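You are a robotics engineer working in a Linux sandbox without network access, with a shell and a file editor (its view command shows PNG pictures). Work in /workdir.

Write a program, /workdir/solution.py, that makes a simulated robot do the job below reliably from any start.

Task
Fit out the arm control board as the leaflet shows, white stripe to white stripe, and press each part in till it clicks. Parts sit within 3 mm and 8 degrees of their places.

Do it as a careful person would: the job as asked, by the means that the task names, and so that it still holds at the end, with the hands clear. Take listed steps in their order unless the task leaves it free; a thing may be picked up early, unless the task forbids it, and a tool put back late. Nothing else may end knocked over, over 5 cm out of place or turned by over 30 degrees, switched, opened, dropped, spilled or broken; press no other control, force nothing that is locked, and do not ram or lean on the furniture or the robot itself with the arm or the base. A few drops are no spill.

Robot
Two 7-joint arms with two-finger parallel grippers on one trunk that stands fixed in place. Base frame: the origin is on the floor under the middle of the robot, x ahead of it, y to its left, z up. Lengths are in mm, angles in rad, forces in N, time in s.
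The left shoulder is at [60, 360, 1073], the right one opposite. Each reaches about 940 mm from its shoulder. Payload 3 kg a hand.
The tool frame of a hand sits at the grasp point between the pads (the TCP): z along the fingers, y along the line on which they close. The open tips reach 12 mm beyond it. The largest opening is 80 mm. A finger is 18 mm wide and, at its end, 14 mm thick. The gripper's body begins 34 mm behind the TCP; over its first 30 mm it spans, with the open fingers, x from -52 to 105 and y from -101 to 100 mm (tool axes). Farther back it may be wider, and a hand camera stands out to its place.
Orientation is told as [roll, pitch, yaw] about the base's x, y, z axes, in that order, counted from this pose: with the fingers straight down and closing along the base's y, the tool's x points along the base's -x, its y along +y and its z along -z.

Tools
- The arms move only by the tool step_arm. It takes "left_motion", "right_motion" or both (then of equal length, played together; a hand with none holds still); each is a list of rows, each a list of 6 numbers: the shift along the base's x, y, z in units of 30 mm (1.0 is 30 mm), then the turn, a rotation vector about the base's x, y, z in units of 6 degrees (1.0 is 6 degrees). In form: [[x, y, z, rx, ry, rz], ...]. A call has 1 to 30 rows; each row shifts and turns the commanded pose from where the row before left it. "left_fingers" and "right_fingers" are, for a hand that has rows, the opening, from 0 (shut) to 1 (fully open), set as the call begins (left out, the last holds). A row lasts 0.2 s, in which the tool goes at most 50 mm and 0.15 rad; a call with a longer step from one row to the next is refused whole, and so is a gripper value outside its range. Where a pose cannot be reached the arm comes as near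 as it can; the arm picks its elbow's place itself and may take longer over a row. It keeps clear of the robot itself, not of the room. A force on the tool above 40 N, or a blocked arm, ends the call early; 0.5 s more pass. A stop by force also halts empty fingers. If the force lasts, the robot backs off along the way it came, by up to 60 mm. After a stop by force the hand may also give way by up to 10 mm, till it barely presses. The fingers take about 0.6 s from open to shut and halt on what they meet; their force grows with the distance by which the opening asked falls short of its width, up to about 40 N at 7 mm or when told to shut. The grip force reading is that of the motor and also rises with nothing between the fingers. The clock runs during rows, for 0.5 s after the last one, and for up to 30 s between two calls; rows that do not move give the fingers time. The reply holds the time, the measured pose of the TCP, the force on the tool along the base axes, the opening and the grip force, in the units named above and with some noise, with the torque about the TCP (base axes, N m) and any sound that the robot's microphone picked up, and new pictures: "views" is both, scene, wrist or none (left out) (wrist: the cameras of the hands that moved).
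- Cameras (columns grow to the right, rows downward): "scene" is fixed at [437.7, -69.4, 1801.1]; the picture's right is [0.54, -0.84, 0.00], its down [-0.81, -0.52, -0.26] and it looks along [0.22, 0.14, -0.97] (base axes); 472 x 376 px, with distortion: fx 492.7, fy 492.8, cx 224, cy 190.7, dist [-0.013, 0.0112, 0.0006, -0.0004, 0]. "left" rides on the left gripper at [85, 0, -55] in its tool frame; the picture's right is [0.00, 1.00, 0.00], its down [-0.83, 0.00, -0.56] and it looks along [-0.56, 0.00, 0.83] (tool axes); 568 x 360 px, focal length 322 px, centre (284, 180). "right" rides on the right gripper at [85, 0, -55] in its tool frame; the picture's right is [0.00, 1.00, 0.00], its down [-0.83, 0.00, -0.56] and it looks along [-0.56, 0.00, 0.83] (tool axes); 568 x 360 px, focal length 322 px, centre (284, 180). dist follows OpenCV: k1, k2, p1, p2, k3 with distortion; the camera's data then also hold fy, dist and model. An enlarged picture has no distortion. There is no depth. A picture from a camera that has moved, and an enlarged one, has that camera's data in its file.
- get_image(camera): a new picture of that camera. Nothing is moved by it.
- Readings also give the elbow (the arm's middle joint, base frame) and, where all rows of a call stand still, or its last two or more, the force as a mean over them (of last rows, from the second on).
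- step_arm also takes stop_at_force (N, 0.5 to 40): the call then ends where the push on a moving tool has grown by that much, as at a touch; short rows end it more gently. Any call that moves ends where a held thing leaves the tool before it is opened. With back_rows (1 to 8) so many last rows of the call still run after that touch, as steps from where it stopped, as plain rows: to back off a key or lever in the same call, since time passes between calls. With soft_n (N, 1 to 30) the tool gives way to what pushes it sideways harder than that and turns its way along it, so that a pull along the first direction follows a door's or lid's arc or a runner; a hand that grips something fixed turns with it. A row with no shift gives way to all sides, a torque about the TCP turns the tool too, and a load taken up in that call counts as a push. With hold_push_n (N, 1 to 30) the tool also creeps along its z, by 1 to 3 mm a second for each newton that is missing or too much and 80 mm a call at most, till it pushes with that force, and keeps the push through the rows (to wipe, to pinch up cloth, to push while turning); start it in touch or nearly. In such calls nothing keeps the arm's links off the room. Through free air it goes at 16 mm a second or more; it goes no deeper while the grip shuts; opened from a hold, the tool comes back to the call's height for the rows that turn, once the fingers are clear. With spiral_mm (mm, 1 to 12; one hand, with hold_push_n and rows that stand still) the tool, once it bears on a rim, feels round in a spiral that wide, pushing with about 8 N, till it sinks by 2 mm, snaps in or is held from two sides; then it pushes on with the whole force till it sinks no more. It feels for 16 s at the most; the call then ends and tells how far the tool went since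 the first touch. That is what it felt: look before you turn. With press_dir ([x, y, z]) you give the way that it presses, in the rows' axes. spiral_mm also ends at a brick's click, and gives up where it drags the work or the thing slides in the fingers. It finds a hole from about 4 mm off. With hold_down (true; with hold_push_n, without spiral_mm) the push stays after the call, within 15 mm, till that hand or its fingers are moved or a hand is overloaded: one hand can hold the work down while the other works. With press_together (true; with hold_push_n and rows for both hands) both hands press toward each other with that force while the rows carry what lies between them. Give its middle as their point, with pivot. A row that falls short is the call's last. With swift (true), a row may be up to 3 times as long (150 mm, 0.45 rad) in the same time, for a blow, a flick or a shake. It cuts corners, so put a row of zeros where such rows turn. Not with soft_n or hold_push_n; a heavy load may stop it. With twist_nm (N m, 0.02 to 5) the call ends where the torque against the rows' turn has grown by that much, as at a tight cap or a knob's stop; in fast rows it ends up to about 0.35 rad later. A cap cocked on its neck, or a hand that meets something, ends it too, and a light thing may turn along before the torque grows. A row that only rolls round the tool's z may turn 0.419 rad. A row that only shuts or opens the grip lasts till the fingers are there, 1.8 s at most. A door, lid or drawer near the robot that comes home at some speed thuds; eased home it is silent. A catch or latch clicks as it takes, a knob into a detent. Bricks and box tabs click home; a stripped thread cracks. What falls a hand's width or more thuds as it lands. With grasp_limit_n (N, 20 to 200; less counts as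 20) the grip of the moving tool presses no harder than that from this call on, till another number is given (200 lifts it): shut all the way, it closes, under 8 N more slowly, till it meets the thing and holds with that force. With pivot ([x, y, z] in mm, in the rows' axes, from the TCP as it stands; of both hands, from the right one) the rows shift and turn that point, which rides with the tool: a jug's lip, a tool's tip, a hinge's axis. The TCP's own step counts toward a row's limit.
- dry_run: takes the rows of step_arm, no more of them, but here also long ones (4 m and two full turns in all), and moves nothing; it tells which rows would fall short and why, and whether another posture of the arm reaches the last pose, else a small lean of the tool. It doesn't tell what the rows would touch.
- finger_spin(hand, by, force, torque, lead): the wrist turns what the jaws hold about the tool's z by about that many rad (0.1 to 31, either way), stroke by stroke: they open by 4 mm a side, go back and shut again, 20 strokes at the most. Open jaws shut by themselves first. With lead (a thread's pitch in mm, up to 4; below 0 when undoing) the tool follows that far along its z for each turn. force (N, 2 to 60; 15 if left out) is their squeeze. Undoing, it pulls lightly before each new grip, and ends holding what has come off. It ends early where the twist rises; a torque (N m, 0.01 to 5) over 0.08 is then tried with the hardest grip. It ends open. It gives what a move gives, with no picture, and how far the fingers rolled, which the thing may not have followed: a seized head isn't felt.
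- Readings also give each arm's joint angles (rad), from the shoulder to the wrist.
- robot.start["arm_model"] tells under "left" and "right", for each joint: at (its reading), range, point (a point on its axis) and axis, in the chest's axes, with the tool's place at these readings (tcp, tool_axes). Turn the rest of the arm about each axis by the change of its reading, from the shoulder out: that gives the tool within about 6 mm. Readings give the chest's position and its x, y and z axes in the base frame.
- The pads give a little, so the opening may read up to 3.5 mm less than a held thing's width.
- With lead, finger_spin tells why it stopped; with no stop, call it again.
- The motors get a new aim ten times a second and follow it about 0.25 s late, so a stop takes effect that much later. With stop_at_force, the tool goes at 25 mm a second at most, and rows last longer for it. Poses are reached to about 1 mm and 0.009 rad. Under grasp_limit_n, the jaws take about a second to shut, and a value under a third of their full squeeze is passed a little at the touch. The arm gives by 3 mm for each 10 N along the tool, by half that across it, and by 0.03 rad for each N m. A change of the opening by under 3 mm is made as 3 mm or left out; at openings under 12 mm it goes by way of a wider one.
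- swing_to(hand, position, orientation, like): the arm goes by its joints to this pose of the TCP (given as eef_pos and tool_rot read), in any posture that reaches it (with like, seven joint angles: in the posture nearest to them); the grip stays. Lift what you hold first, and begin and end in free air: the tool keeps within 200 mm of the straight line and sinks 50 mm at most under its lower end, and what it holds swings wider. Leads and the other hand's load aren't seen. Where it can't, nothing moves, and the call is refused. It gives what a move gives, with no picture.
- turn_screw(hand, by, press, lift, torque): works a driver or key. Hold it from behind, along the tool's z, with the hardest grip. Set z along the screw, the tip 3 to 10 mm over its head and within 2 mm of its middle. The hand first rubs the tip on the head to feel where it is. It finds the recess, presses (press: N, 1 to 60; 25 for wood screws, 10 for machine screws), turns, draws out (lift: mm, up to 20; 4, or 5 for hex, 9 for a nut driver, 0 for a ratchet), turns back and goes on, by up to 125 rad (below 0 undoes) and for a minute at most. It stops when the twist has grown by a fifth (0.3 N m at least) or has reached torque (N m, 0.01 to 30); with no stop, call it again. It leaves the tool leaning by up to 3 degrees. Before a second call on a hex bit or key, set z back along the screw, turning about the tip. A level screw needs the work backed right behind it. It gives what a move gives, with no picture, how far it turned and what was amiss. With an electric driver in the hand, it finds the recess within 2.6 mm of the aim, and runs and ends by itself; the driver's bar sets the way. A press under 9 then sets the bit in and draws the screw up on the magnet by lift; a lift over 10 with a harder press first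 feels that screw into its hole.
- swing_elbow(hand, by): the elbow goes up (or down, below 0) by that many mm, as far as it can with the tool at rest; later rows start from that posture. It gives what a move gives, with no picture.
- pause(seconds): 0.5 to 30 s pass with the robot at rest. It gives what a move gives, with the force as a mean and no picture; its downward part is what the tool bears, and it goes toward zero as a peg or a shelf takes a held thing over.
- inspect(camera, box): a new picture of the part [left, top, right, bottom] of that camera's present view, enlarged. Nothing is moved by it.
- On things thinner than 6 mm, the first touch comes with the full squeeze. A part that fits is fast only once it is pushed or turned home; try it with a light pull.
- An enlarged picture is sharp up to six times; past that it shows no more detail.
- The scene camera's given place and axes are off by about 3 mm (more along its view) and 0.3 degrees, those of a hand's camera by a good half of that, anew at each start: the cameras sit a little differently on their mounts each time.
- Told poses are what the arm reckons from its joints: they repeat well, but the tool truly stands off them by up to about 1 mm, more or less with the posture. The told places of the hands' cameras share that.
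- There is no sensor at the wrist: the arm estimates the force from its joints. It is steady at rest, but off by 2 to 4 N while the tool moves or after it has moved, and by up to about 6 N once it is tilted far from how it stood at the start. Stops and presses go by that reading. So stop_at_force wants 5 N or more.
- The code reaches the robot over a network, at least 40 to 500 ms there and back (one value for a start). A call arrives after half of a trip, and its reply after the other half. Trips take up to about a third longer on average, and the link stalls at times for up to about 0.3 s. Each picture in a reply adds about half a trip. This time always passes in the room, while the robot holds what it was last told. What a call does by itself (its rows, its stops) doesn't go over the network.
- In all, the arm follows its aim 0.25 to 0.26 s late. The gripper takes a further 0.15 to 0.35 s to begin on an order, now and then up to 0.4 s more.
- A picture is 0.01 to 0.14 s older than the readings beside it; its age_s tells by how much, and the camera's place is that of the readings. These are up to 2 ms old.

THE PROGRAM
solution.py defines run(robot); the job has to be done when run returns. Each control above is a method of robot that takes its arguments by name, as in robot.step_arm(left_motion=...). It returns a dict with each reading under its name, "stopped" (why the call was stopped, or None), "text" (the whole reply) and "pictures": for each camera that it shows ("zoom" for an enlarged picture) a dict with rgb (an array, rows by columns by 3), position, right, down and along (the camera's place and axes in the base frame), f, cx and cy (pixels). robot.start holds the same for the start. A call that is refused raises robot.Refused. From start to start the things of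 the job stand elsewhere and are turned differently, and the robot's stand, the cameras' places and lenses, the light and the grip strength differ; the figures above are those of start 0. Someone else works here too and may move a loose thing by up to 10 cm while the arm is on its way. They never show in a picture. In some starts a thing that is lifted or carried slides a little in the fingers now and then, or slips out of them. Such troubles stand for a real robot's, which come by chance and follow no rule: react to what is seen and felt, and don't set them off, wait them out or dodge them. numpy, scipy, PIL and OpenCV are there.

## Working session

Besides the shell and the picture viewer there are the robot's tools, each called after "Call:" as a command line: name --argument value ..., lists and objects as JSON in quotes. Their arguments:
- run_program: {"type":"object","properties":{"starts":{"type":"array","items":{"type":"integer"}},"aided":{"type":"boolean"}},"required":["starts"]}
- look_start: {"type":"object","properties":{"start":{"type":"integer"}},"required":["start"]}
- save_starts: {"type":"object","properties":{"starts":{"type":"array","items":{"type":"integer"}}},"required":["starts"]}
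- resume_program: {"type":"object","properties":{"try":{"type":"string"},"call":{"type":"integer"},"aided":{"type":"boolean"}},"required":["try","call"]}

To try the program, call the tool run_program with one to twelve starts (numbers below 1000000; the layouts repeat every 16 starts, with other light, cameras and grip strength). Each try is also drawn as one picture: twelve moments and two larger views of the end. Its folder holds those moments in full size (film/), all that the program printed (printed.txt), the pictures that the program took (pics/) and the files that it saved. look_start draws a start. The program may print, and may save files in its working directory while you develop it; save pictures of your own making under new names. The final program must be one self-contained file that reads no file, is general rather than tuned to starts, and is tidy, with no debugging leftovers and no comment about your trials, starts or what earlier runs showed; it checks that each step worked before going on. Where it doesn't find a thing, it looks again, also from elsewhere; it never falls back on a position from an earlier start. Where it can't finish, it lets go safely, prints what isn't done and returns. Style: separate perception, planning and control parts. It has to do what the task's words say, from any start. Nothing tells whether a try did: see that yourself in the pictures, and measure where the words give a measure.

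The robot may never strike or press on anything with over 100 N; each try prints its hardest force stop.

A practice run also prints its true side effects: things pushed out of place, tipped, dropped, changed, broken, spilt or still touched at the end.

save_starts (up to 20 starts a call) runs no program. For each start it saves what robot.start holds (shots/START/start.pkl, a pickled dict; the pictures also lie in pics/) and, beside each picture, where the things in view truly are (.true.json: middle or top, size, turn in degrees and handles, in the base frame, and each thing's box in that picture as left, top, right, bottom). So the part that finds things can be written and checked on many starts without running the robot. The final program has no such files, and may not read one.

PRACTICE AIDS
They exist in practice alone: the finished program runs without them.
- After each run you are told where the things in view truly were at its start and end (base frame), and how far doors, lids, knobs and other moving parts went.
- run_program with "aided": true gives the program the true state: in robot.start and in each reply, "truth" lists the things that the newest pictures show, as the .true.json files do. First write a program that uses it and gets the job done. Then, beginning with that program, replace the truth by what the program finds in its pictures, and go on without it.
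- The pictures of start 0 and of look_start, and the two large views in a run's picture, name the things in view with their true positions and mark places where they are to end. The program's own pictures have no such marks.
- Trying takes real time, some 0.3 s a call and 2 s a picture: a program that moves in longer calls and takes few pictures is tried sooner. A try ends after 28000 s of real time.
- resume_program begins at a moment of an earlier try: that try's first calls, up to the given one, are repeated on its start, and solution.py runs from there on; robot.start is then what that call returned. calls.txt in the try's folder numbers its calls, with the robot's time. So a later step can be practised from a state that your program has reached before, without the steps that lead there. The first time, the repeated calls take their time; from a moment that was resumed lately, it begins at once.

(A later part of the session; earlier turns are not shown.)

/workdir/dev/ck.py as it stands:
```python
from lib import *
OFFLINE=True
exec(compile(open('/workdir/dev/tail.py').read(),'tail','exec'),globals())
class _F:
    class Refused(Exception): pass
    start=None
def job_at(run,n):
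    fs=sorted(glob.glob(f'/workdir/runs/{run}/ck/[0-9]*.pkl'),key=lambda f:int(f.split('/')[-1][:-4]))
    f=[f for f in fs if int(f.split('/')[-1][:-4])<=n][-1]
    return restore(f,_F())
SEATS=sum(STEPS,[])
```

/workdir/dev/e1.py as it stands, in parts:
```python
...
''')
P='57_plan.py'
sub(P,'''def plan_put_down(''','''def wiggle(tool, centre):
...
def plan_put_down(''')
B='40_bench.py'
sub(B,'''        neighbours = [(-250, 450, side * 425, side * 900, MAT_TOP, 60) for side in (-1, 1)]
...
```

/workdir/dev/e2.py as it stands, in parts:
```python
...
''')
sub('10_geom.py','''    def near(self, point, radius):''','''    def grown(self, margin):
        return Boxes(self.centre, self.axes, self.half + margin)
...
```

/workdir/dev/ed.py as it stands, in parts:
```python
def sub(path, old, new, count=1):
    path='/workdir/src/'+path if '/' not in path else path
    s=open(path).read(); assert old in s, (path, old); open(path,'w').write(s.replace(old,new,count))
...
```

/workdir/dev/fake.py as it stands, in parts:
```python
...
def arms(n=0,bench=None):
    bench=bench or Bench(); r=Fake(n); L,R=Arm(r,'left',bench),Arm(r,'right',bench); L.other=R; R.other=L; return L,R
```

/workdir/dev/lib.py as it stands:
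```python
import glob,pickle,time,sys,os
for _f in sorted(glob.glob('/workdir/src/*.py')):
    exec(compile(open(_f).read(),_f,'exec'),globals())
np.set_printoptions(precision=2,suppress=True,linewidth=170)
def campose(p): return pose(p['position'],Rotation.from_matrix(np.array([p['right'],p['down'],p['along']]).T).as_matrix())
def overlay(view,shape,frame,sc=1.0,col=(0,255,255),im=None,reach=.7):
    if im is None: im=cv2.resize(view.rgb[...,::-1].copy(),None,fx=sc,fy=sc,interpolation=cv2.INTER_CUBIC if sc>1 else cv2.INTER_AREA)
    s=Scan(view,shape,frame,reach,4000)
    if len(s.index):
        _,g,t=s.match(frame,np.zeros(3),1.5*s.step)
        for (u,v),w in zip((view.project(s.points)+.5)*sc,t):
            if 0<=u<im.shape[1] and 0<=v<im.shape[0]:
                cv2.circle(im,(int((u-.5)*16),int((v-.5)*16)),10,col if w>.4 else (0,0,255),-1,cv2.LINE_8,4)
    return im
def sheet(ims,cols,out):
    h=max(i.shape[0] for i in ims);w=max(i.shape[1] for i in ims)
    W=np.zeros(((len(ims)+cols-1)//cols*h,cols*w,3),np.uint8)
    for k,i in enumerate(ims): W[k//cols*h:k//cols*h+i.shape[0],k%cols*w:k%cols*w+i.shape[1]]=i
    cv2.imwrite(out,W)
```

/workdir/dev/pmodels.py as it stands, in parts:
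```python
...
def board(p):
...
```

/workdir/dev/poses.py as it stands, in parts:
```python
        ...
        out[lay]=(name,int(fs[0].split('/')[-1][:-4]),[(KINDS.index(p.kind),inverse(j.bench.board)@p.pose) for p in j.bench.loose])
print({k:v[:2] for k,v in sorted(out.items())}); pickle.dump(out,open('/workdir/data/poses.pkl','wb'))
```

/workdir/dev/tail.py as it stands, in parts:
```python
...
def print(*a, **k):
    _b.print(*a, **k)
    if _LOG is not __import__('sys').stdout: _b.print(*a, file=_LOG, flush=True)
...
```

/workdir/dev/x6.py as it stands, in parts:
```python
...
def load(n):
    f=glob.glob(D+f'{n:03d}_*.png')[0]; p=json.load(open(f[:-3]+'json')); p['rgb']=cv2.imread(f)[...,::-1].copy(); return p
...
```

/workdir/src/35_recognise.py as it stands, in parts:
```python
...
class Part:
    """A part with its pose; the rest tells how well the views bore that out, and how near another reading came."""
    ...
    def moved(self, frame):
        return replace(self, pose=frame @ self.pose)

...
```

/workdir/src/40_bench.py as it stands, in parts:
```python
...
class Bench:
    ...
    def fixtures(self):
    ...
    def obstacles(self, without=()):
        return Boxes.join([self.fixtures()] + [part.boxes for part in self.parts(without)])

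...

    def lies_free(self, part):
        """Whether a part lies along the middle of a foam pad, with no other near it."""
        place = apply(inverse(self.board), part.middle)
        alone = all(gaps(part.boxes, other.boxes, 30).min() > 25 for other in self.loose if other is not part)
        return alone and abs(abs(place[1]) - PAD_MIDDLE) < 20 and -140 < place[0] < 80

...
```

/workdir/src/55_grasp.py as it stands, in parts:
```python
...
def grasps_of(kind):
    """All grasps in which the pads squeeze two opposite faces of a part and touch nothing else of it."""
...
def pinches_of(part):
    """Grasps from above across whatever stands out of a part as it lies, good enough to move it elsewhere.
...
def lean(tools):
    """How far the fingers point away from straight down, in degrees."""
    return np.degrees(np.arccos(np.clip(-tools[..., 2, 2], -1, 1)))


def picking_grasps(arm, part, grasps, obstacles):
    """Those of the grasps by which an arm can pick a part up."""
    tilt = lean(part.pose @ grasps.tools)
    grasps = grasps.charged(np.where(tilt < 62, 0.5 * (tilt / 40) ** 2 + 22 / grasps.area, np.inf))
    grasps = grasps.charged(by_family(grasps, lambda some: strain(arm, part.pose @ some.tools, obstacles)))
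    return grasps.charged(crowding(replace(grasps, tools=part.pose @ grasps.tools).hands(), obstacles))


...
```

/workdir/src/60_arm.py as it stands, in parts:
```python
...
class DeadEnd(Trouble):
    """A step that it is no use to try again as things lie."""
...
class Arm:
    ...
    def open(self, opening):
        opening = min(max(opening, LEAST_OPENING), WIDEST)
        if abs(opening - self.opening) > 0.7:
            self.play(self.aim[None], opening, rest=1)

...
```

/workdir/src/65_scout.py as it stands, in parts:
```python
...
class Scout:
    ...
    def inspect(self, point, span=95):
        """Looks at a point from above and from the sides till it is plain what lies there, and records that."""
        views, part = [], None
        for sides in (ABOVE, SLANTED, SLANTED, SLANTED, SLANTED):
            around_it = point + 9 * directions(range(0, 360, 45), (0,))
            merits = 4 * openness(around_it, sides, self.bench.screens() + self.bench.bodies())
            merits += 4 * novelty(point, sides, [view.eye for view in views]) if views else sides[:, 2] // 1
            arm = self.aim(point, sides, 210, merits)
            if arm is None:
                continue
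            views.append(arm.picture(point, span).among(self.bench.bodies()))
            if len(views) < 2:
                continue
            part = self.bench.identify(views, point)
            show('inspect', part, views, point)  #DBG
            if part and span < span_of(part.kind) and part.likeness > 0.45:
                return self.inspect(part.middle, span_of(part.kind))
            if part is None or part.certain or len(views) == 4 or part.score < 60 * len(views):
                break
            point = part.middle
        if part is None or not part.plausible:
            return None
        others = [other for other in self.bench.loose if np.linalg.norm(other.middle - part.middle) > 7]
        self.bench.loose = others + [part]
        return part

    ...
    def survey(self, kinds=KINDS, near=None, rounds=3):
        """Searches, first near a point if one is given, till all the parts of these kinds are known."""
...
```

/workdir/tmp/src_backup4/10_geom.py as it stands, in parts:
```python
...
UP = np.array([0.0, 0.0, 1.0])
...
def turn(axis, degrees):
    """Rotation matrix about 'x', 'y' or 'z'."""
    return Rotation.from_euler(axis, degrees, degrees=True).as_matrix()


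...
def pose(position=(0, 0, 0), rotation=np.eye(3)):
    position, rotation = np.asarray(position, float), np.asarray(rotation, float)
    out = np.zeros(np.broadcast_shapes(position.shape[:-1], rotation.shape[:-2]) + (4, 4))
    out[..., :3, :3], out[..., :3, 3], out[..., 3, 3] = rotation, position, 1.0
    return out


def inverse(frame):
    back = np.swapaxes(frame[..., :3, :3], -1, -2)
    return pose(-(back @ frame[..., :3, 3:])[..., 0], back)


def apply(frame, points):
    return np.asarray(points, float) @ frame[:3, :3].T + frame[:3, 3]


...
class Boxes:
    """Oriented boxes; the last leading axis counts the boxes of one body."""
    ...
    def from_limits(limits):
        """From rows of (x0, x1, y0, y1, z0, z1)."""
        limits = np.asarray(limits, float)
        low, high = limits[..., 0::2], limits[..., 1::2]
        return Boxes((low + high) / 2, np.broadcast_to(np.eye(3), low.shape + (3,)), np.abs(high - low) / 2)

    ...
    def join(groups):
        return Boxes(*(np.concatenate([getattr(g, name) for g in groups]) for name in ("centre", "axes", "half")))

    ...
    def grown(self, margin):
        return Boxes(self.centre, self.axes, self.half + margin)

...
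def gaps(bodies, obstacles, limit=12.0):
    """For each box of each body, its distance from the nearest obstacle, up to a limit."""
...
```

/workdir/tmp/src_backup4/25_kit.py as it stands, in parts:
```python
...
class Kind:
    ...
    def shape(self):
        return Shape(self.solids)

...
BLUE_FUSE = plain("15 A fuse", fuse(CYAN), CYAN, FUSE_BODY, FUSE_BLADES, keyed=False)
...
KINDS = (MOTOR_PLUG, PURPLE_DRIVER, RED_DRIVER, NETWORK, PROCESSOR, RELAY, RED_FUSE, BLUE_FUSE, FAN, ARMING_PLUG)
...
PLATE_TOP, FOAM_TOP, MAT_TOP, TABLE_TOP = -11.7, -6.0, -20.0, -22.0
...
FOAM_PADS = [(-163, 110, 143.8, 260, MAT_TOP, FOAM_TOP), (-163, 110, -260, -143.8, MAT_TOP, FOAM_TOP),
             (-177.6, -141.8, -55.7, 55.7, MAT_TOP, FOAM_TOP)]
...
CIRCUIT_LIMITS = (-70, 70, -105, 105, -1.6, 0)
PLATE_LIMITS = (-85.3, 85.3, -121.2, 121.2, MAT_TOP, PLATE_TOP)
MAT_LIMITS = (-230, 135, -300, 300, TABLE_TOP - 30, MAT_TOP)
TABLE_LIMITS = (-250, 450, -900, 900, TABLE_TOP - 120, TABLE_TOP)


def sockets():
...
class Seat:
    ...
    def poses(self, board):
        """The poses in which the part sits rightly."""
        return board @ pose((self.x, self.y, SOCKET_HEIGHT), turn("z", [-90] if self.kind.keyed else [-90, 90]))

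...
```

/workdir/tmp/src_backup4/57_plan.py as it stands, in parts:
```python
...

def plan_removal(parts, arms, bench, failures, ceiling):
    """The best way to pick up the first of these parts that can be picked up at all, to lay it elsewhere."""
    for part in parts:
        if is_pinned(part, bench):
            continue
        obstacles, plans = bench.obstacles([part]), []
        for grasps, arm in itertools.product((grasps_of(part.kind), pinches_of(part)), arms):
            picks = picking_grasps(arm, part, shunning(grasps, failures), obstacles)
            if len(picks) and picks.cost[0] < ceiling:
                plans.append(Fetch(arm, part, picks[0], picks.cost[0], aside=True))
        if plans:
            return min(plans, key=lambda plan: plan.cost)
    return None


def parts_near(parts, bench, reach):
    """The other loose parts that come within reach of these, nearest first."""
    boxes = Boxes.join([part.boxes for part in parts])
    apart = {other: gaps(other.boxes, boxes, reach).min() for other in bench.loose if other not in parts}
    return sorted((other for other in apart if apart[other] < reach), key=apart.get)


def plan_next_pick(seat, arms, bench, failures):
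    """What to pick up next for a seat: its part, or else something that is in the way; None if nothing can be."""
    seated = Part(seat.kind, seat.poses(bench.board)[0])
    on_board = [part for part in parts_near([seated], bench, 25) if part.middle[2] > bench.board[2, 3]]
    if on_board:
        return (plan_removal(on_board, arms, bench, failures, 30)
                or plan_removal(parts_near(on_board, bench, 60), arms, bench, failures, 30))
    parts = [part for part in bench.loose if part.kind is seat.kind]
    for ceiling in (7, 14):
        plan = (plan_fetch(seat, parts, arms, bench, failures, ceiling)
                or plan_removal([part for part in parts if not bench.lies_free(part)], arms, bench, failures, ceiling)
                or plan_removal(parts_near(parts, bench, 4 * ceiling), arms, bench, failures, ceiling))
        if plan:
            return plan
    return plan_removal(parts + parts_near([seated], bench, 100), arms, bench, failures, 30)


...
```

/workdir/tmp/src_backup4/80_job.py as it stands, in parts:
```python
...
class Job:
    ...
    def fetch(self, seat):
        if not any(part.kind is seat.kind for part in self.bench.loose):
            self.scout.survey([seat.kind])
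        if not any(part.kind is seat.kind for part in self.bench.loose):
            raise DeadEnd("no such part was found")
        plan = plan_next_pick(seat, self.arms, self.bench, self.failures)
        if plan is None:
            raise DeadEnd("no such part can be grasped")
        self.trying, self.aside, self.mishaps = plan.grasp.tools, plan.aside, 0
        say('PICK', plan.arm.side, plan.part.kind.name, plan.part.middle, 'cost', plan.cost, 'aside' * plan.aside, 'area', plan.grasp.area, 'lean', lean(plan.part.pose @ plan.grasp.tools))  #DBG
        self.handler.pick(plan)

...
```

```bash
cd /workdir/dev; cat > mc.py <<'E'
"""How often a part that lies flat somewhere on the bench has no plan."""
from ck import *
import ck
say=lambda *a:None
P=pickle.load(open('/workdir/data/poses.pkl','rb'))
seed=int(sys.argv[1]); N=int(sys.argv[2]); rng=np.random.default_rng(seed)
jobs={k:job_at(*v[:2]) for k,v in P.items()}
rest={k:[] for k in range(len(KINDS))}; xy=[]
for lay,(run,n,parts) in P.items():
    b=jobs[lay].bench
    for k,fr in parts:
        p=Part(KINDS[k],b.board@fr); xy.append(apply(fr,p.kind.shape.middle)[:2])
        if gaps(p.moved(pose(3*UP)).boxes,b.fixtures(),3).min()>1.2: rest[k].append(fr[:3,:3])
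xy=np.array(xy); print(xy.min(0),xy.max(0),{KINDS[k].name:len(v) for k,v in rest.items()})
def sample(j):
    b=j.bench
    while 1:
        seat=SEATS[rng.integers(16)]; kind=seat.kind; R=rest[KINDS.index(kind)]
        R=turn('z',rng.uniform(0,360))@R[rng.integers(len(R))]
        x,y=rng.uniform((-230,-330),(140,330))
        c=(kind.shape.corners-kind.shape.middle)@R.T+(x,y,0)
        onmat=(c[:,0]>-230)&(c[:,0]<135)&(np.abs(c[:,1])<300)
        z=(np.where(onmat,MAT_TOP,TABLE_TOP)-c[:,2]).max()
        p=Part(kind,b.board@pose(np.array([x,y,z])-R@kind.shape.middle,R))
        if gaps(p.moved(pose(1.0*UP)).boxes,b.fixtures(),3).min()>0 : return seat,p
out=[]
for i in range(N):
    lay=rng.integers(16); j=jobs[lay]; b=j.bench; b.loose=[]; b.fitted=[]
    seat,p=sample(j); b.loose=[p]; b.fitted=[Part(s.kind,s.poses(b.board)[0]) for s in SEATS[:SEATS.index(seat)]]
    t=time.time(); c=np.inf
    for g,arm in itertools.product((grasps_of(p.kind),),j.arms):
        k=picking_grasps(arm,p,g,b.obstacles([p])); c=min(c,k.cost[0] if len(k) else np.inf)
        if c<5: break
    if c>=5:
        pl=plan_removal([p],j.arms,b,[],30); g=pinches_of(p)
        c=min([c]+[k.cost[0] for k in (picking_grasps(a,p,g,b.obstacles([p])) for a in j.arms) if len(k)])
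    out.append((lay,SEATS.index(seat),p.pose,c))
    if c>7: print(i,lay,p.kind.name,apply(inverse(b.board),p.middle),p.middle,round(c,1),flush=True)
pickle.dump(out,open(f'/workdir/tmp/mc{seed}.pkl','wb'))
c=np.array([o[3] for o in out]); print('N',N,'>7',(c>7).sum(),'>14',(c>14).sum(),'none',(c>30).sum())
E
export OPENBLAS_NUM_THREADS=1; (timeout 560 python mc.py 1 600 | grep -v restored > ../tmp/mc1.txt &) ; timeout 560 python mc.py 2 600 | grep -v restored > ../tmp/mc2.txt; sleep 10; cat ../tmp/mc1.txt ../tmp/mc2.txt
```

```text
[-239.6 -308.3] [143.6 338.2] {'motor plug': 59, 'purple stepper driver': 42, 'red stepper driver': 13, 'network module': 12, 'processor module': 13, 'relay': 28, '10 A fuse': 14, '15 A fuse': 14, 'fan': 11, 'arming plug': 13}
65 1 red stepper driver [-189.1  -36.   -12.1] [506.   -0.8 750.4] 12.2
104 4 red stepper driver [  54.4 -274.9  -12.1] [ 698.7 -289.8  750.2] 12.1
122 3 purple stepper driver [ 129.8 -174.   -12.2] [ 674.4 -138.8  750. ] 12.4
376 3 purple stepper driver [102.1 -27.8 -12.1] [647.1   7.5 750.1] 12.0
409 4 purple stepper driver [112.2 -73.4 -12.1] [756.8 -88.4 750.2] 11.8
433 4 red stepper driver [-148.1  -68.3  -12.1] [496.5 -82.9 750.3] 11.8
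443 11 10 A fuse [112.1  -1.6 -17.2] [807.4 -66.  745.7] 7.4
593 15 purple stepper driver [138.   18.4 -10.8] [782.3   2.2 751.9] 12.6
N 600 >7 8 >14 0 none 0
[-239.6 -308.3] [143.6 338.2] {'motor plug': 59, 'purple stepper driver': 42, 'red stepper driver': 13, 'network module': 12, 'processor module': 13, 'relay': 28, '10 A fuse': 14, '15 A fuse': 14, 'fan': 11, 'arming plug': 13}
45 8 purple stepper driver [138.9  41.7 -12.2] [683.8  26.6 749.8] 12.0
76 14 purple stepper driver [ -99.2 -130.7  -12.2] [ 494.6 -245.5  749.8] 12.6
96 6 purple stepper driver [ 135.  -131.5  -12.2] [729.8 -96.8 750. ] 12.3
110 15 purple stepper driver [-140.2  274.8  -12.1] [505.  259.5 750.6] 12.2
231 5 purple stepper driver [124.6  58.5 -12.2] [820.  143.2 750.6] 12.5
313 3 red stepper driver [ 92.8 124.3 -11.5] [638.1 159.7 750.7] 12.4
340 15 red stepper driver [-142.1  273.7  -12.2] [503.  258.4 750.6] 12.0
388 12 red stepper driver [132.9 -72.   -7.6] [727.9 -36.9 754.5] 11.8
508 0 purple stepper driver [ -92.  -271.9  -12.2] [ 603.7 -237.1  751. ] 12.2
526 7 purple stepper driver [-79.  273.8 -12.1] [566.8 358.8 750.6] 12.1
N 600 >7 10 >14 0 none 0
```

```bash
cd /workdir; grep -B8 -m1 "can be grasped" runs/031_start*/log.txt | cut -c1-220; cat src/20_solid.py | sed -n 1,88p
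```

```text
runs/031_start50/log.txt-[1278 1973s] PICK left arming plug [587.  -94.7 752.6] cost 2.24 aside area 30.00 lean 0.00
runs/031_start50/log.txt-[1282 1983s] confirm 1 arming plu [588.1 -94.8 752.9] sc 1720 sup 0.76 like 0.95 riv 0.00 moved [ 1.1 -0.1  0.3] 1deg | true arming p [-0.9  0.2  0.9] tilt 106/106
runs/031_start50/log.txt-[1287 1990s] approach left 0.72 [-0.2 -0.3 -0.8] [0.2 0.7 1.2 1.7 2.2]
runs/031_start50/log.txt-[1288 1992s] closed 27.00 width 29.42 [-0.1 -0.4 -0.8]
runs/031_start50/log.txt-[1290 1996s] examine 1 arming plu [589.4 -96.2 800.7] sc 1208 sup 0.69 like 0.87 riv 0.00 moved [ 1.5 -0.8  1.1] 7deg | true arming p [-0.6 -0.2  0.7] tilt 103/103
runs/031_start50/log.txt-[1290 1996s] PUT DOWN left
runs/031_start50/log.txt-[1296 2009s] clings 1 arming plu [ 483.7 -166.9  811.7] sc -1276 sup 0.07 like 0.00 riv 0.00 moved [3.3 0.1 0.1] 7deg | true arming p [ 2.7 -3.9 50.7] tilt 99/90
runs/031_start50/log.txt-[1302 2020s] inspect 2 arming plu [ 480.2 -163.1  761.3] sc 3774 sup 0.74 like 0.89 riv 0.92  | true arming p [-0.8 -0.1  0.3] tilt 90/90
runs/031_start50/log.txt:15 A fuse at (-12, -84) on the board: no such part can be grasped


# ======================================================================================
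# Models
# ======================================================================================

(MAT, FOAM, TABLE, STEEL, LACQUER, BLACK, WHITE, SILVER, GOLD, GREEN, MOSS, TEAL, PURPLE, RED, YELLOW, CYAN, NAVY,
 HOLLOW, PRINT, OTHER) = range(20)


def block(x, y, z, bevel=0.0, corner=0.0, taper=(0.0, 0.0, 0.0)):
    """Corners of a box with the spans x, y, z; a single number is a width about zero.

    All edges may be bevelled, the upright ones cut off, or the lower end drawn in by (dx, dy) over a height.
    """
    spans = np.array([(-s / 2, s / 2) if np.isscalar(s) else s for s in (x, y, z)], float)
    signs = np.array(list(itertools.product((-1, 1), repeat=3)))
    corners = spans.mean(1) + signs * (spans[:, 1] - spans[:, 0]) / 2
    if bevel:
        return np.vstack([corners - signs * bevel * (1 - keep) for keep in np.eye(3)])
    if corner:
        return np.vstack([corners - signs * corner * cut for cut in np.eye(3)[:2]])
    if taper[2]:
        low = signs[:, 2] < 0
        return np.vstack([corners + low[:, None] * UP * taper[2], (corners - signs * (*taper[:2], 0))[low]])
    return corners


def around(middle, width):
    return middle - width / 2, middle + width / 2


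def disc(x, y, radius, z, sides=12):
    angles = np.arange(sides) * 2 * np.pi / sides
    return np.array([(x + radius * np.cos(a), y + radius * np.sin(a), h) for a in angles for h in z])


class Shape:
    """A rigid thing made of convex solids, each given as (colour, corner points)."""

    def __init__(self, solids, spacing=0.8):
        self.spacing = spacing
        self.colours = np.array([colour for colour, _ in solids] + [OTHER])
        self.corners = np.vstack([points for _, points in solids])
        low, high = self.corners.min(0), self.corners.max(0)
        self.middle = (low + high) / 2
        self.radius = np.linalg.norm(self.corners - self.middle, axis=1).max()
        self.centres = np.array([(points.min(0) + points.max(0)) / 2 for _, points in solids])
        self.radii = np.array([np.linalg.norm(np.ptp(points, axis=0)) / 2 for _, points in solids])
        self.planes, ends, sides, first = [], [], [], 0
        for _, points in solids:
            hull = ConvexHull(points)
            self.planes.append(np.unique(hull.equations.round(6), axis=0))
            for i, neighbours in enumerate(hull.neighbors):
                for k, j in enumerate(neighbours):
                    if i < j and hull.equations[i, :3] @ hull.equations[j, :3] < 0.999:
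                        ends.append(first + np.delete(hull.simplices[i], k))
                        sides.append(hull.equations[[i, j], :3])
            first += len(points)
        ends = np.array(ends)
        lengths = np.linalg.norm(self.corners[ends[:, 1]] - self.corners[ends[:, 0]], axis=1)
        counts = np.round(lengths / spacing - 0.3).astype(int).clip(0)
        edge = np.repeat(np.arange(len(ends)), counts)
        order = np.random.default_rng(0).permutation(len(edge))
        self.shares = np.concatenate([(np.arange(n) + 0.5) / n for n in counts if n])[order, None]
        self.ends = ends[edge[order]]
        start, end = self.corners[self.ends[:, 0]], self.corners[self.ends[:, 1]]
        self.edge_points = start + self.shares * (end - start)
        self.edge_ways = unit(end - start)
        self.edge_sides = np.array(sides)[edge[order]]

    def cast(self, origins, rays):
        """For unit rays: distance to the first hit, with the colour and the normal there."""
        origins = np.broadcast_to(origins, rays.shape)
        along = self.centres @ rays.T - (origins * rays).sum(1)
        away = (self.centres ** 2).sum(1)[:, None] - 2 * self.centres @ origins.T + (origins ** 2).sum(1)
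        close = away - along ** 2 < self.radii[:, None] ** 2
        depth, solid, normal = np.full(len(rays), np.inf), np.full(len(rays), -1), np.zeros(rays.shape)
        for index in np.flatnonzero(close.any(1)):
            which, planes = np.flatnonzero(close[index]), self.planes[index]
            slope = planes[:, :3] @ rays[which].T + 1e-12
            meet = -(planes[:, :3] @ origins[which].T + planes[:, 3:]) / slope
            entries = np.where(slope < 0, meet, -np.inf)
            entry = entries.max(0)
            hit = (entry < np.where(slope > 0, meet, np.inf).min(0)) & (entry < depth[which]) & (entry > 0)
            which = which[hit]
            depth[which], solid[which], normal[which] = entry[hit], index, planes[entries[:, hit].argmax(0), :3]
        return depth, self.colours[solid], normal
```

```bash
cd /workdir/dev; cat > t3.py <<'E'
from ck import *
j=job_at('031_start50',1400); b=j.bench
for p in b.loose: print(p.kind.name,apply(inverse(b.board),p.middle))
p=[p for p in b.loose if p.kind is BLUE_FUSE][0]
print(inverse(b.board)@p.pose, (apply(inverse(b.board)@p.pose,p.kind.shape.corners)[:,2]).min())
g=pinches_of(p)
for m in (0,.5,1,1.5,2,3):
    ob=b.obstacles([p]).grown(-m); ob=Boxes(ob.centre,ob.axes,ob.half.clip(0.01))
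    for gg in (grasps_of(p.kind),g):
        k=picking_grasps(j.arms[0],p,gg,ob); print(m,len(k),k.cost[:2],k.width[:2],lean(p.pose@k.tools[:2]))
E
OPENBLAS_NUM_THREADS=1 python t3.py; ls ../runs/031_start50/dbg | tail -30; grep -n "15 A" ../runs/031_start50/log.txt | tail -12 | cut -c1-200
```

```text
[0 0s] restored /workdir/runs/031_start50/ck/1302.pkl
fan [-219.3 -137.    -0.7]
15 A fuse [ -6.  -56.3   2. ]
arming plug [-114.6 -198.4   -1.4]
[[  1.   -0.   -0.1  -5.7]
 [ -0.1  -0.   -1.  -52.8]
 [  0.    1.   -0.    2. ]
 [  0.    0.    0.    1. ]] -0.7796456757643986
0 0 [] [] []
0 0 [] [] []
0.5 0 [] [] []
0.5 5 [2.8 2.8] [23.2 23.2] [0. 0.]
1 0 [] [] []
1 22 [2.6 2.6] [24.2 24.2] [0. 0.]
1.5 1 [6.6] [19.] [30.2]
1.5 71 [2.2 2.2] [24.2 24.2] [0. 0.]
2 1 [4.] [19.] [30.2]
2 176 [2.1 2.1] [24.2 24.2] [0. 0.]
3 47 [2.3 2.6] [19. 19.] [30.2 30.2]
3 429 [1.9 1.9] [24.2 24.2] [0. 0.]
1053_examine.jpg
1058_examine.jpg
1072_seated.jpg
1076_confirm.jpg
1083_examine.jpg
1090_examine.jpg
1118_inspect.jpg
1122_confirm.jpg
1127_examine.jpg
1133_examine.jpg
1147_examine.jpg
1155_examine.jpg
1165_seated.jpg
1169_confirm.jpg
1178_examine.jpg
1185_examine.jpg
1202_examine.jpg
1210_examine.jpg
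1216_examine.jpg
1228_seated.jpg
1232_confirm.jpg
1241_examine.jpg
1248_examine.jpg
1278_inspect.jpg
1282_confirm.jpg
1290_examine.jpg
1296_clings.jpg
1302_inspect.jpg
final.jpg
final.pkl
27:[111 123s] inspect 2 15 A fuse [ 396.3 -198.8  746. ] sc 2650 sup 0.75 like 0.97 riv 0.32  | true blade fu [0.3 0.2 2. ] tilt 91/90
436:[1228 1895s] PICK right 15 A fuse [ 396.3 -198.8  746. ] cost 3.04  area 21.36 lean 0.90
437:[1232 1901s] confirm 1 15 A fuse [ 395.9 -198.3  745.4] sc 1343 sup 0.77 like 0.95 riv 0.00 moved [-0.5  0.5 -0.6] 1deg | true blade fu [-0.1  0.7  1.4] tilt 90/90
440:[1241 1913s] examine 1 15 A fuse [ 395.9 -199.1  791.1] sc 787 sup 0.71 like 0.80 riv 0.00 moved [ 0.2 -0.1  0.3] 1deg | true blade fu [-0.1  0.9  0.1] tilt 91/90
442:[1248 1926s] examine 2 15 A fuse [486.6  13.8 874.6] sc 837 sup 0.66 like 0.77 riv 0.00 moved [ 0.2 -0.1  0.2] 1deg | true blade fu [0.6 0.8 0.6] tilt 68/67
445:[1257 1942s] INSERT left 15 A fuse at (-12, -84) on the board
446:[1264 1954s] DROPPED 15 A fuse from [-45.5 -55.4  69.5]
448:[1278 1969s] inspect 2 15 A fuse [589.1 -21.2 764.6] sc 2003 sup 0.70 like 0.86 riv 0.28  | true blade fu [ 0.1 -0.2  0.6] tilt 90/90
449:15 A fuse at (-12, -84) on the board: the 15 A fuse slipped from the fingers
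458:15 A fuse at (-12, -84) on the board: no such part can be grasped
459:15 A fuse at (-12, -84) on the board: no such part can be grasped
460:Not done: 15 A fuse at (-12, -84) on the board
```

```bash
cd /workdir; cp -r src tmp/src_backup5; cd dev; python - <<'E'
from ed import sub
sub('10_geom.py','return Boxes(self.centre, self.axes, self.half + margin)','return Boxes(self.centre, self.axes, np.maximum(self.half + margin, 0))')
sub('25_kit.py','''TABLE_LIMITS = (-250, 450, -900, 900, TABLE_TOP - 120, TABLE_TOP)
''','''TABLE_LIMITS = (-250, 450, -900, 900, TABLE_TOP - 120, TABLE_TOP)
SURFACES = Boxes.from_limits([TABLE_LIMITS, MAT_LIMITS, PLATE_LIMITS, CIRCUIT_LIMITS, *FOAM_PADS])
''')
sub('40_bench.py','''    def lies_free(self, part):''','''    def rested(self, part):
        """The part, raised by as much as it was measured to reach into the surface on which it lies."""
        corners = apply(inverse(self.board) @ part.pose, part.kind.shape.corners)[:, None] - SURFACES.centre
        over = (np.abs(corners) < SURFACES.half - 2)[..., :2].all(2)
        depths = (SURFACES.half - corners)[over, 2]
        return part.moved(pose(UP * depths[depths < 3.5].max(initial=0)))

    def lies_free(self, part):''')
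sub('65_scout.py','''        others = [other for other in self.bench.loose if np.linalg.norm(other.middle - part.middle) > 7]
        self.bench.loose = others + [part]''','''        part = self.bench.rested(part)
        others = [other for other in self.bench.loose if np.linalg.norm(other.middle - part.middle) > 7]
        self.bench.loose = others + [part]''')
sub('57_plan.py','''def plan_removal(parts, arms, bench, failures, ceiling):''','''def plan_removal(parts, arms, bench, failures, ceiling, leeway=0):''')
sub('57_plan.py','''        obstacles, plans = bench.obstacles([part]), []''','''        obstacles, plans = bench.obstacles([part]).grown(-leeway), []''')
sub('57_plan.py','''def parts_near(parts, bench, reach):
    """The other loose parts that come within reach of these, nearest first."""
    boxes = Boxes.join([part.boxes for part in parts])
    apart = {other: gaps(other.boxes, boxes, reach).min() for other in bench.loose if other not in parts}
    return sorted((other for other in apart if apart[other] < reach), key=apart.get)
''','''def plan_clearing(parts, arms, bench, failures):
    """Any way to pick up one of these parts, at need with fingers that may brush the things around it."""
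    return next(filter(None, (plan_removal(parts, arms, bench, failures, 30, leeway) for leeway in range(4))), None)


def parts_near(parts, bench, reach):
    """The other loose parts that come within reach of these and do not lie free, nearest first."""
    boxes = Boxes.join([part.boxes for part in parts])
    apart = {other: gaps(other.boxes, boxes, reach).min() for other in bench.loose if other not in parts}
    return sorted((other for other in apart if apart[other] < reach and not bench.lies_free(other)), key=apart.get)
''')
sub('57_plan.py','''        return (plan_removal(on_board, arms, bench, failures, 30)
                or plan_removal(parts_near(on_board, bench, 60), arms, bench, failures, 30))
''','''        return plan_clearing(on_board + parts_near(on_board, bench, 60), arms, bench, failures)
''')
sub('57_plan.py','''    return plan_removal(parts + parts_near([seated], bench, 100), arms, bench, failures, 30)''','''    return plan_clearing(parts_near([seated], bench, 100) + parts, arms, bench, failures)''')
sub('80_job.py','''        if not any(part.kind is seat.kind for part in self.bench.loose):
            self.scout.survey([seat.kind])
        if not any(part.kind is seat.kind for part in self.bench.loose):
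            raise DeadEnd("no such part was found")
        plan = plan_next_pick(seat, self.arms, self.bench, self.failures)
        if plan is None:
            raise DeadEnd("no such part can be grasped")
''','''        if not any(part.kind is seat.kind for part in self.bench.loose):
            self.scout.survey([seat.kind])
        if not any(part.kind is seat.kind for part in self.bench.loose):
            raise DeadEnd("no such part was found")
        plan = plan_next_pick(seat, self.arms, self.bench, self.failures)
        if plan is None:
            self.bench.loose.clear()
            self.scout.survey()
            raise DeadEnd("no such part could be grasped")
''')
E
cat > t3.py <<'E'
from ck import *
j=job_at('031_start50',1400); b=j.bench
t=time.time(); pl=plan_next_pick(SEATS[13],j.arms,b,[]); print(pl.part.kind.name,pl.cost,pl.aside,time.time()-t)
old=list(b.loose); b.loose=[b.rested(p) for p in b.loose]; print([(p.middle-q.middle)[2].round(2) for p,q in zip(b.loose,old)])
t=time.time(); pl=plan_next_pick(SEATS[13],j.arms,b,[]); print(pl.part.kind.name,pl.cost,pl.aside,time.time()-t)
P=pickle.load(open('/workdir/data/poses.pkl','rb'))
say=lambda *a:0
for lay,v in sorted(P.items()):
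    b=job_at(*v[:2]).bench; print(lay,np.array([(b.rested(p).middle-p.middle)[2] for p in b.loose]).round(1))
E
OPENBLAS_NUM_THREADS=1 python t3.py
```

```text
[0 0s] restored /workdir/runs/031_start50/ck/1302.pkl
15 A fuse 2.5553363461588443 True 2.497633695602417
[np.float64(0.37), np.float64(0.78), np.float64(0.49)]
15 A fuse 3.027395406923268 True 0.9916648864746094
[0 4s] restored /workdir/runs/035_start80/ck/150.pkl
0 [0.  0.  0.  0.  0.2 0.8 0.3 0.  0.  1.1 0.8 1.1 0.3 1.2 0.4 0.6]
[0 4s] restored /workdir/runs/031_start49/ck/147.pkl
1 [1.1 0.  0.3 0.1 0.7 0.  0.2 0.  0.  0.  0.  0.  0.  0.  0.  0. ]
[0 4s] restored /workdir/runs/031_start50/ck/153.pkl
2 [0.  0.  0.3 0.  0.  0.4 0.  0.  0.  0.  0.  0.4 0.8 0.  0.  0. ]
[0 4s] restored /workdir/runs/031_start51/ck/147.pkl
3 [0.7 0.  0.1 1.1 0.1 0.  0.  0.  0.3 0.  0.2 0.  1.2 0.8 0.  0. ]
[0 4s] restored /workdir/runs/031_start52/ck/149.pkl
4 [0.  0.  0.  0.  0.  0.3 0.  0.7 1.2 0.8 0.  0.5 0.5 1.3 0.2 0.7]
[0 4s] restored /workdir/runs/031_start53/ck/155.pkl
5 [0.6 0.  0.9 0.  0.7 1.  0.  0.1 0.7 0.  0.5 0.4 0.  0.  0.  0.7]
[0 4s] restored /workdir/runs/024_start54/ck/155.pkl
6 [0.  0.  0.  0.  0.2 0.3 0.3 0.  0.5 0.7 0.8 0.  0.  0.  0.  0. ]
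[0 4s] restored /workdir/runs/029_start55/ck/167.pkl
7 [0.1 0.  0.6 0.  0.4 0.  1.  0.3 0.3 0.2 0.9 0.4 0.  0.  0.  0.1]
[0 5s] restored /workdir/runs/029_start56/ck/197.pkl
8 [0.3 0.  0.  0.  0.3 0.1 0.  0.7 0.  0.  0.4 0.3 0.  0.6 0.7 0.6]
[0 5s] restored /workdir/runs/029_start57/ck/165.pkl
9 [0.7 0.2 0.  0.  0.4 0.  0.  0.  1.9 0.  0.  0.8 1.1 0.  0.  0. ]
[0 5s] restored /workdir/runs/029_start58/ck/185.pkl
10 [0.5 0.1 0.3 0.7 0.1 0.5 0.3 0.2 0.1 1.5 1.  0.6 0.4 0.  0.4 0.6]
[0 5s] restored /workdir/runs/020_start27/ck/112.pkl
11 [0.7 0.  0.1 0.7 0.9 0.4 0.7 0.2 0.5 0.4 1.  0.4 0.7 0.  0.2 0. ]
[0 5s] restored /workdir/runs/029_start60/ck/147.pkl
12 [0.6 0.8 0.4 0.6 1.8 1.4 0.8 0.8 1.9 1.1 0.8 1.2 0.  1.3 0.1 0.9]
[0 5s] restored /workdir/runs/024_start45/ck/150.pkl
13 [0.6 0.2 0.  0.5 0.  0.  0.  0.9 0.5 0.1 1.  0.  0.5 0.4 0.7 1.7]
[0 5s] restored /workdir/runs/029_start62/ck/198.pkl
14 [0.2 0.  0.  0.  0.  0.  0.  0.  0.  0.  0.  2.6 0.  0.8 1.4 0.8]
[0 5s] restored /workdir/runs/024_start47/ck/153.pkl
15 [0.9 0.  0.5 1.  0.  0.3 0.  1.2 0.4 1.2 1.3 0.  0.  0.1 0.  0. ]
```

```bash
cd /workdir; grep -h -B7 "did not close on" runs/0{2[4-9],31}_start*/log.txt | grep -v "push\|eased\|seated\|hover\|swing\|swung" | cut -c1-190 | head -70
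```

```text
[226 321s] confirm 1 motor plug [485.2  65.5 747.3] sc 1842 sup 0.73 like 0.84 riv 0.00 moved [-0.2  0.4 -0.2] 0deg | true motor pl [0.2 0.5 0.3] tilt 89/90
[229 324s] approach left 0.79 [ 0.3 -0.9  2. ] [0.  0.5 1.  1.5 2. ]
[230 325s]   >> stopped in row 1 (left hand): the force on the tool passed its limit at 40 N (the readings are from after the stop) | 
[230 325s] short left 1.69 0.24 [ 0.2  0.6  0.3  2.3 -0.5  0.3  0.9] [477.   66.1 754.5]
[230 325s] closed 25.70 width 22.00 [-1.3 -0.7  1.3]
[238 333s] inspect 2 motor plug [485.2  65.3 748.6] sc 4019 sup 0.77 like 0.84 riv 0.81  | true motor pl [-0.8  0.3  1.6] tilt 90/90
motor plug at (54, 38) on the board: the fingers did not close on the part
--
[730 1158s] PICK left relay [502.2  74.7 750.4] cost 4.21  area 8.64 lean 0.81
[734 1161s] confirm 1 relay [502.   74.4 750.7] sc 1818 sup 0.78 like 0.94 riv 0.00 moved [-0.2 -0.3  0.4] 1deg | true plug-in  [ 0.  -0.6  0.7] tilt 90/90
[737 1164s] approach left 0.36 [-0.7 -1.6 -2.3] [0.  0.5 1.  1.5 2. ]
[738 1165s]   >> stopped in row 2 (left hand): the force on the tool passed its limit at 40 N (the readings are from after the stop) | 
[738 1165s] short left 2.11 0.64 [ 0.6  0.5 -0.   2.3  0.1  0.3 -0.8] [501.6  77.2 769.9]
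[738 1165s] closed 0.00 width 19.00 [-2.1  0.8  1. ]
[746 1173s] inspect 2 relay [504.7  73.6 750.5] sc 3108 sup 0.73 like 0.87 riv 0.86  | true plug-in  [ 0.7 -1.4  0.5] tilt 90/90
relay at (-44, -52) on the board: the fingers did not close on the part
[746 1182s] PICK right relay [504.7  73.6 750.5] cost 4.23  area 8.64 lean 0.38
[753 1190s] confirm 1 relay [504.2  74.9 750.4] sc 1713 sup 0.69 like 0.86 riv 0.00 moved [-0.5  1.3 -0.1] 0deg | true plug-in  [ 0.2 -0.1  0.4] tilt 90/90
[757 1194s] approach left 0.68 [-1.4  0.1 -0.9] [0.  0.5 1.  1.5 2. ]
[758 1195s] closed 0.00 width 19.00 [-1.4  0.4 -0.7]
[766 1201s] inspect 2 relay [503.1  75.2 750. ] sc 3427 sup 0.78 like 0.96 riv 0.88  | true plug-in  [-0.9  0.2  0. ] tilt 90/90
relay at (-44, -52) on the board: the fingers did not close on the part
--
[255 447s] PICK right motor plug [ 699.1 -175.4  748.8] cost 4.65  area 14.57 lean 0.34
[259 451s] confirm 1 motor plug [ 699.1 -175.5  748.7] sc 2061 sup 0.77 like 0.83 riv 0.00 moved [ 0.  -0.1 -0.1] 0deg | true motor pl [ 0.1 -0.5  1.7] tilt 90/90
[265 457s] approach left 0.34 [-0.6  1.8  0. ] [0.2 0.7 1.2 1.6 2.1]
[266 458s] closed 0.00 width 22.00 [-0.4  1.4  0.5]
[274 468s] inspect 2 motor plug [ 697.8 -175.8  748.5] sc 4176 sup 0.78 like 0.90 riv 0.76  | true motor pl [-0.2  0.2  1.5] tilt 90/90
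motor plug at (54, -2) on the board: the fingers did not close on the part
--
[827 1212s] examine 1 purple ste [694.8 -48.6 797.2] sc 2158 sup 0.77 like 0.91 riv 0.00 moved [ 0.2 -0.1  0.2] 1deg | true stepper  [ 0.8 -0.6  1.2] tilt 98/97
[827 1213s] PASS right 1.57 [485.1 -34.6 872.7]
[834 1229s] examine 2 purple ste [486.6 -31.5 875.4] sc 3864 sup 0.77 like 0.86 riv 0.00 moved [ 0.1  0.8 -0.8] 1deg | true stepper  [ 0.6 -0.5 -0.6] tilt 36/36
[834 1230s] takes 295 [1.3] [49.8] planned 1.25 49.83
[840 1237s]   >> stopped in row 13 (left hand): the force on the tool changed by as much as was asked | 
[840 1237s] short left 6.27 0.36 [ 0.2  0.4  0.4  2.2  0.8  0.7 -1.4] [494.3 -18.5 894.8]
[840 1237s] take left 6.97 closed 20.80 width 14.00 [-1.4 -0.2  1.4] [-0.9  2.  -2.4]
purple stepper driver at (14, -42) on the board: the other hand did not close on the part
[841 1240s] PASS right 1.80 [485.1 -34.6 872.7]
[850 1256s] examine 2 purple ste [486.9 -32.9 876.5] sc 3616 sup 0.78 like 0.90 riv 0.00 moved [ 0.1 -0.1 -0.4] 0deg | true stepper  [ 0.9  0.1 -0.5] tilt 41/41
[850 1256s] takes 262 [1.5] [58.2] planned 1.46 58.18
[853 1261s]   >> stopped in row 9 (left hand): the force on the tool changed by as much as was asked | 
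[853 1261s] short left 10.57 0.30 [ 0.1  0.4  0.5  2.1  1.   0.8 -1.3] [498.7 -16.3 892.6]
[853 1261s] take left 9.89 closed 20.80 width 14.00 [-2.2 -0.8  2.3] [ 0.   2.  -0.9]
purple stepper driver at (14, -42) on the board: the other hand did not close on the part
[854 1264s] PASS right 2.15 [485.1 -34.6 872.7]
[863 1278s] examine 2 purple ste [485.9 -32.6 877.4] sc 3847 sup 0.78 like 0.86 riv 0.00 moved [-0.4 -0.3  0.3] 0deg | true stepper  [ 0.9 -0.6 -0.6] tilt 36/36
[863 1278s] takes 225 [1.9] [42.6] planned 1.83 42.57
[869 1286s]   >> stopped in row 9 (left hand): the force on the tool changed by as much as was asked | 
[869 1286s] short left 10.12 0.20 [ 0.2  0.4  0.5  2.2  0.8  0.6 -1.4] [491.2 -13.7 892.6]
[869 1286s] take left 9.27 closed 20.80 width 14.00 [-2.3  0.4  3.1] [ 0.   3.3 -0.8]
purple stepper driver at (14, -42) on the board: the other hand did not close on the part
--
[742 1132s] PICK left relay [574.2 -95.7 754.2] cost 5.39  area 11.68 lean 23.28
[748 1139s] confirm 1 relay [574.5 -95.8 754.3] sc 1585 sup 0.74 like 0.87 riv 0.00 moved [ 0.3 -0.1  0.1] 1deg | true plug-in  [0.5 0.2 0.3] tilt 60/60
[751 1141s] approach left 3.11 [-2.6 -0.3  5.6] [0.3 0.7 1.1 1.5 2. ]
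[751 1141s] closed 24.10 width 19.00 [-2.6 -0.3  5.6]
[758 1149s] inspect 2 relay [574.2 -96.3 754.5] sc 3484 sup 0.72 like 0.89 riv 0.92  | true plug-in  [ 0.2 -0.3  0.5] tilt 60/60
relay at (-44, -52) on the board: the fingers did not close on the part
--
[819 1246s] confirm 1 10 A fuse [523.6 -84.5 753. ] sc 1211 sup 0.81 like 0.93 riv 0.00 moved [ 0.2 -0.1  0.2] 1deg | true blade fu [-0.4  0.5  1. ] tilt 91/90
[821 1249s] approach left 1.01 [-1.8  2.2  0. ] [0.  0.5 1.  1.5 2. ]
[822 1249s]   >> stopped in row 1 (left hand): the held thing left the tool | 
[822 1249s] short left 2.01 0.64 [ 0.5  0.8  0.2  1.8 -0.3  0.6 -0.8] [523.1 -86.  762. ]
[822 1249s] closed 0.00 width 22.18 [-3.3 -0.8  0.1]
[830 1258s] inspect 2 10 A fuse [532.  -92.3 750.1] sc 1509 sup 0.40 like 0.75 riv 0.46  | true blade fu [-0.   5.7  6.1] tilt 127/90
[833 1262s] inspect 3 10 A fuse [532.  -98.  745.1] sc 3459 sup 0.75 like 0.83 riv 0.76  | true blade fu [-0.  -0.   1.1] tilt 90/90
10 A fuse at (20, -84) on the board: the fingers did not close on the part
--
[845 1354s] PICK left relay [643.3  14.8 750.4] cost 6.79  area 8.64 lean 0.60
```

```bash
cd /workdir/dev; cat > t3.py <<'E'
from ck import *
b=job_at('029_start62',198).bench
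p=b.loose[11]; print(p.kind.name,p.middle,apply(inverse(b.board),p.middle),p.support,p.score,p.rival); c=apply(inverse(b.board)@p.pose,p.kind.shape.corners); print(c[np.argsort(c[:,2])[:5]])
E
OPENBLAS_NUM_THREADS=1 python t3.py; head -60 ../runs/029_start62/log.txt | grep inspect | cut -c1-170
```

```text
[0 0s] restored /workdir/runs/029_start62/ck/198.pkl
10 A fuse [ 438.1 -224.4  740. ] [-155.7 -109.6  -22. ] 0.5045465294290171 426.82679233412404 0.8267210812674299
[[-156.4 -112.8  -31.6]
 [-149.9 -104.7  -31.5]
 [-148.7 -103.4  -31.5]
 [-150.1 -105.6  -31.3]
 [-156.8 -112.5  -31.3]]
[43 50s] inspect 2 network mo [475.8 -18.5 750. ] sc 4712 sup 0.74 like 0.81 riv 0.65  | true network  [-1.2  0.5  0. ] tilt 1/0
[49 62s] inspect 2 purple ste [479.8 -63.  750.3] sc 3777 sup 0.66 like 0.75 riv 0.72  | true stepper  [-1.2 -0.   0.3] tilt 97/97
[55 72s] inspect 2 relay [423.8 -18.1 750.8] sc 3304 sup 0.75 like 0.96 riv 0.87  | true plug-in  [-1.2 -0.1  0.8] tilt 90/90
[61 81s] inspect 2 motor plug [442.3 177.8 748.2] sc 3890 sup 0.72 like 0.87 riv 0.74  | true motor pl [-0.7 -0.2  1.2] tilt 90/90
[67 88s] inspect 2 purple ste [354.5 105.7 748.3] sc 3847 sup 0.73 like 0.85 riv 0.55  | true stepper  [-1.5  0.7  0.3] tilt 88/88
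[73 99s] inspect 2 relay [555.4  14.6 756. ] sc 3340 sup 0.70 like 0.84 riv 0.88  | true plug-in  [-1.6 -0.4  1. ] tilt 123/124
[79 109s] inspect 2 motor plug [626.4 169.1 748.3] sc 3948 sup 0.77 like 0.87 riv 0.79  | true motor pl [-0.6  0.1  1.3] tilt 90/90
[85 120s] inspect 2 purple ste [692.8 -48.5 750.4] sc 4082 sup 0.70 like 0.84 riv 0.77  | true stepper  [-1.2  0.5  0.4] tilt 97/97
[91 132s] inspect 2 red steppe [715.5  49.7 750.7] sc 4013 sup 0.70 like 0.81 riv 0.62  | true stepper  [-1.5 -0.3  0.7] tilt 97/97
[105 145s] inspect 2 fan [ 478.1 -205.6  763.3] sc 14905 sup 0.71 like 0.93 riv 0.52  | true cooling  [-0.9 -0.6  1.3] tilt 175/180
[111 155s] inspect 2 fan [ 477.4 -205.4  762.8] sc 16770 sup 0.78 like 0.92 riv 0.44  | true cooling  [-1.6 -0.4  0.8] tilt 180/180
[145 185s] inspect 2 motor plug [ 380.2 -175.4  748.1] sc 3831 sup 0.76 like 0.87 riv 0.80  | true motor pl [-0.8 -0.4  1.1] tilt 89/90
```

```bash
cd /workdir; grep -n "10 A fuse\|PICK.*fan" runs/029_start62/log.txt | cut -c1-190 | head -20; grep -n "10 A fuse\|PICK.*fan" runs/024_start46/log.txt | cut -c1-190 | head -8
```

```text
80:[172 212s] inspect 2 10 A fuse [ 438.1 -224.4  740. ] sc 427 sup 0.50 like 0.87 riv 0.83  | true blade fu [-4.9  2.6 -4. ] tilt 89/90
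359:[897 1498s] PICK right fan [ 477.4 -205.4  762.8] cost 0.12 aside area 189.24 lean 0.03
367:[918 1538s] PICK right 10 A fuse [ 438.1 -224.4  740. ] cost 2.57 aside area 30.00 lean 0.00
368:[922 1543s] confirm 1 10 A fuse [ 440.  -224.8  739.6] sc 273 sup 0.49 like 0.65 riv 0.00 moved [ 1.9 -0.4 -0.4] 8deg | true blade fu [-3.   2.2 -4.4] tilt 83/90
373:[934 1556s] inspect 2 10 A fuse [ 442.1 -227.6  744.3] sc 2741 sup 0.77 like 0.93 riv 0.35  | true blade fu [-0.9 -0.6  0.3] tilt 91/90
374:10 A fuse at (20, -84) on the board: the fingers did not close on the part
375:[934 1559s] PICK right 10 A fuse [ 442.1 -227.6  744.3] cost 3.70  area 16.09 lean 0.93
376:[937 1565s] confirm 1 10 A fuse [ 442.3 -227.8  744.4] sc 1406 sup 0.81 like 0.95 riv 0.00 moved [ 0.2 -0.2  0.1] 0deg | true blade fu [-0.7 -0.8  0.4] tilt 91/90
379:[946 1576s] examine 1 10 A fuse [ 442.  -227.7  791.4] sc 936 sup 0.80 like 0.90 riv 0.00 moved [-0.1  0.2  0.1] 0deg | true blade fu [-1.  -0.7 -0.6] tilt 91/90
381:[953 1586s] examine 2 10 A fuse [565.1 -30.7 874.3] sc 1172 sup 0.75 like 0.90 riv 0.00 moved [0.3 0.5 1.4] 1deg | true blade fu [ 0.1 -0.7  0.3] tilt 67/67
384:[960 1598s] INSERT left 10 A fuse at (20, -84) on the board
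385:[968 1614s] examine 2 10 A fuse [ 612.8 -199.2  808.8] sc 640 sup 0.72 like 0.69 riv 0.63 moved [-0.8 -0.2 -0.2] 1deg | true blade fu [-1.2 -0.2 -0.2] tilt 1/0
387:[976 1627s] examine 2 10 A fuse [ 613.4 -199.   781.4] sc 526 sup 0.65 like 0.66 riv 0.56 moved [ 0.1 -0.3  0.1] 1deg | true blade fu [-1.6 -0.   0.4] tilt 1/1
395:[990 1650s] seated 1 10 A fuse [ 613.9 -198.6  772.6] sc 542 sup 0.69 like 0.73 riv 0.00 moved [0.1 0.2 0.4] 0deg | true blade fu [-1.1  0.4  0.6] tilt 0/0
416:[1045 1731s] PICK left fan [479.5  88.2 775.6] cost 1.37  area 189.24 lean 0.38
30:[126 217s] inspect 2 10 A fuse [ 439.1 -224.4  746.3] sc 694 sup 0.52 like 0.87 riv 0.73  | true blade fu [-3.9  2.6  2.3] tilt 102/90
344:Not done: 10 A fuse at (20, -84) on the board
```

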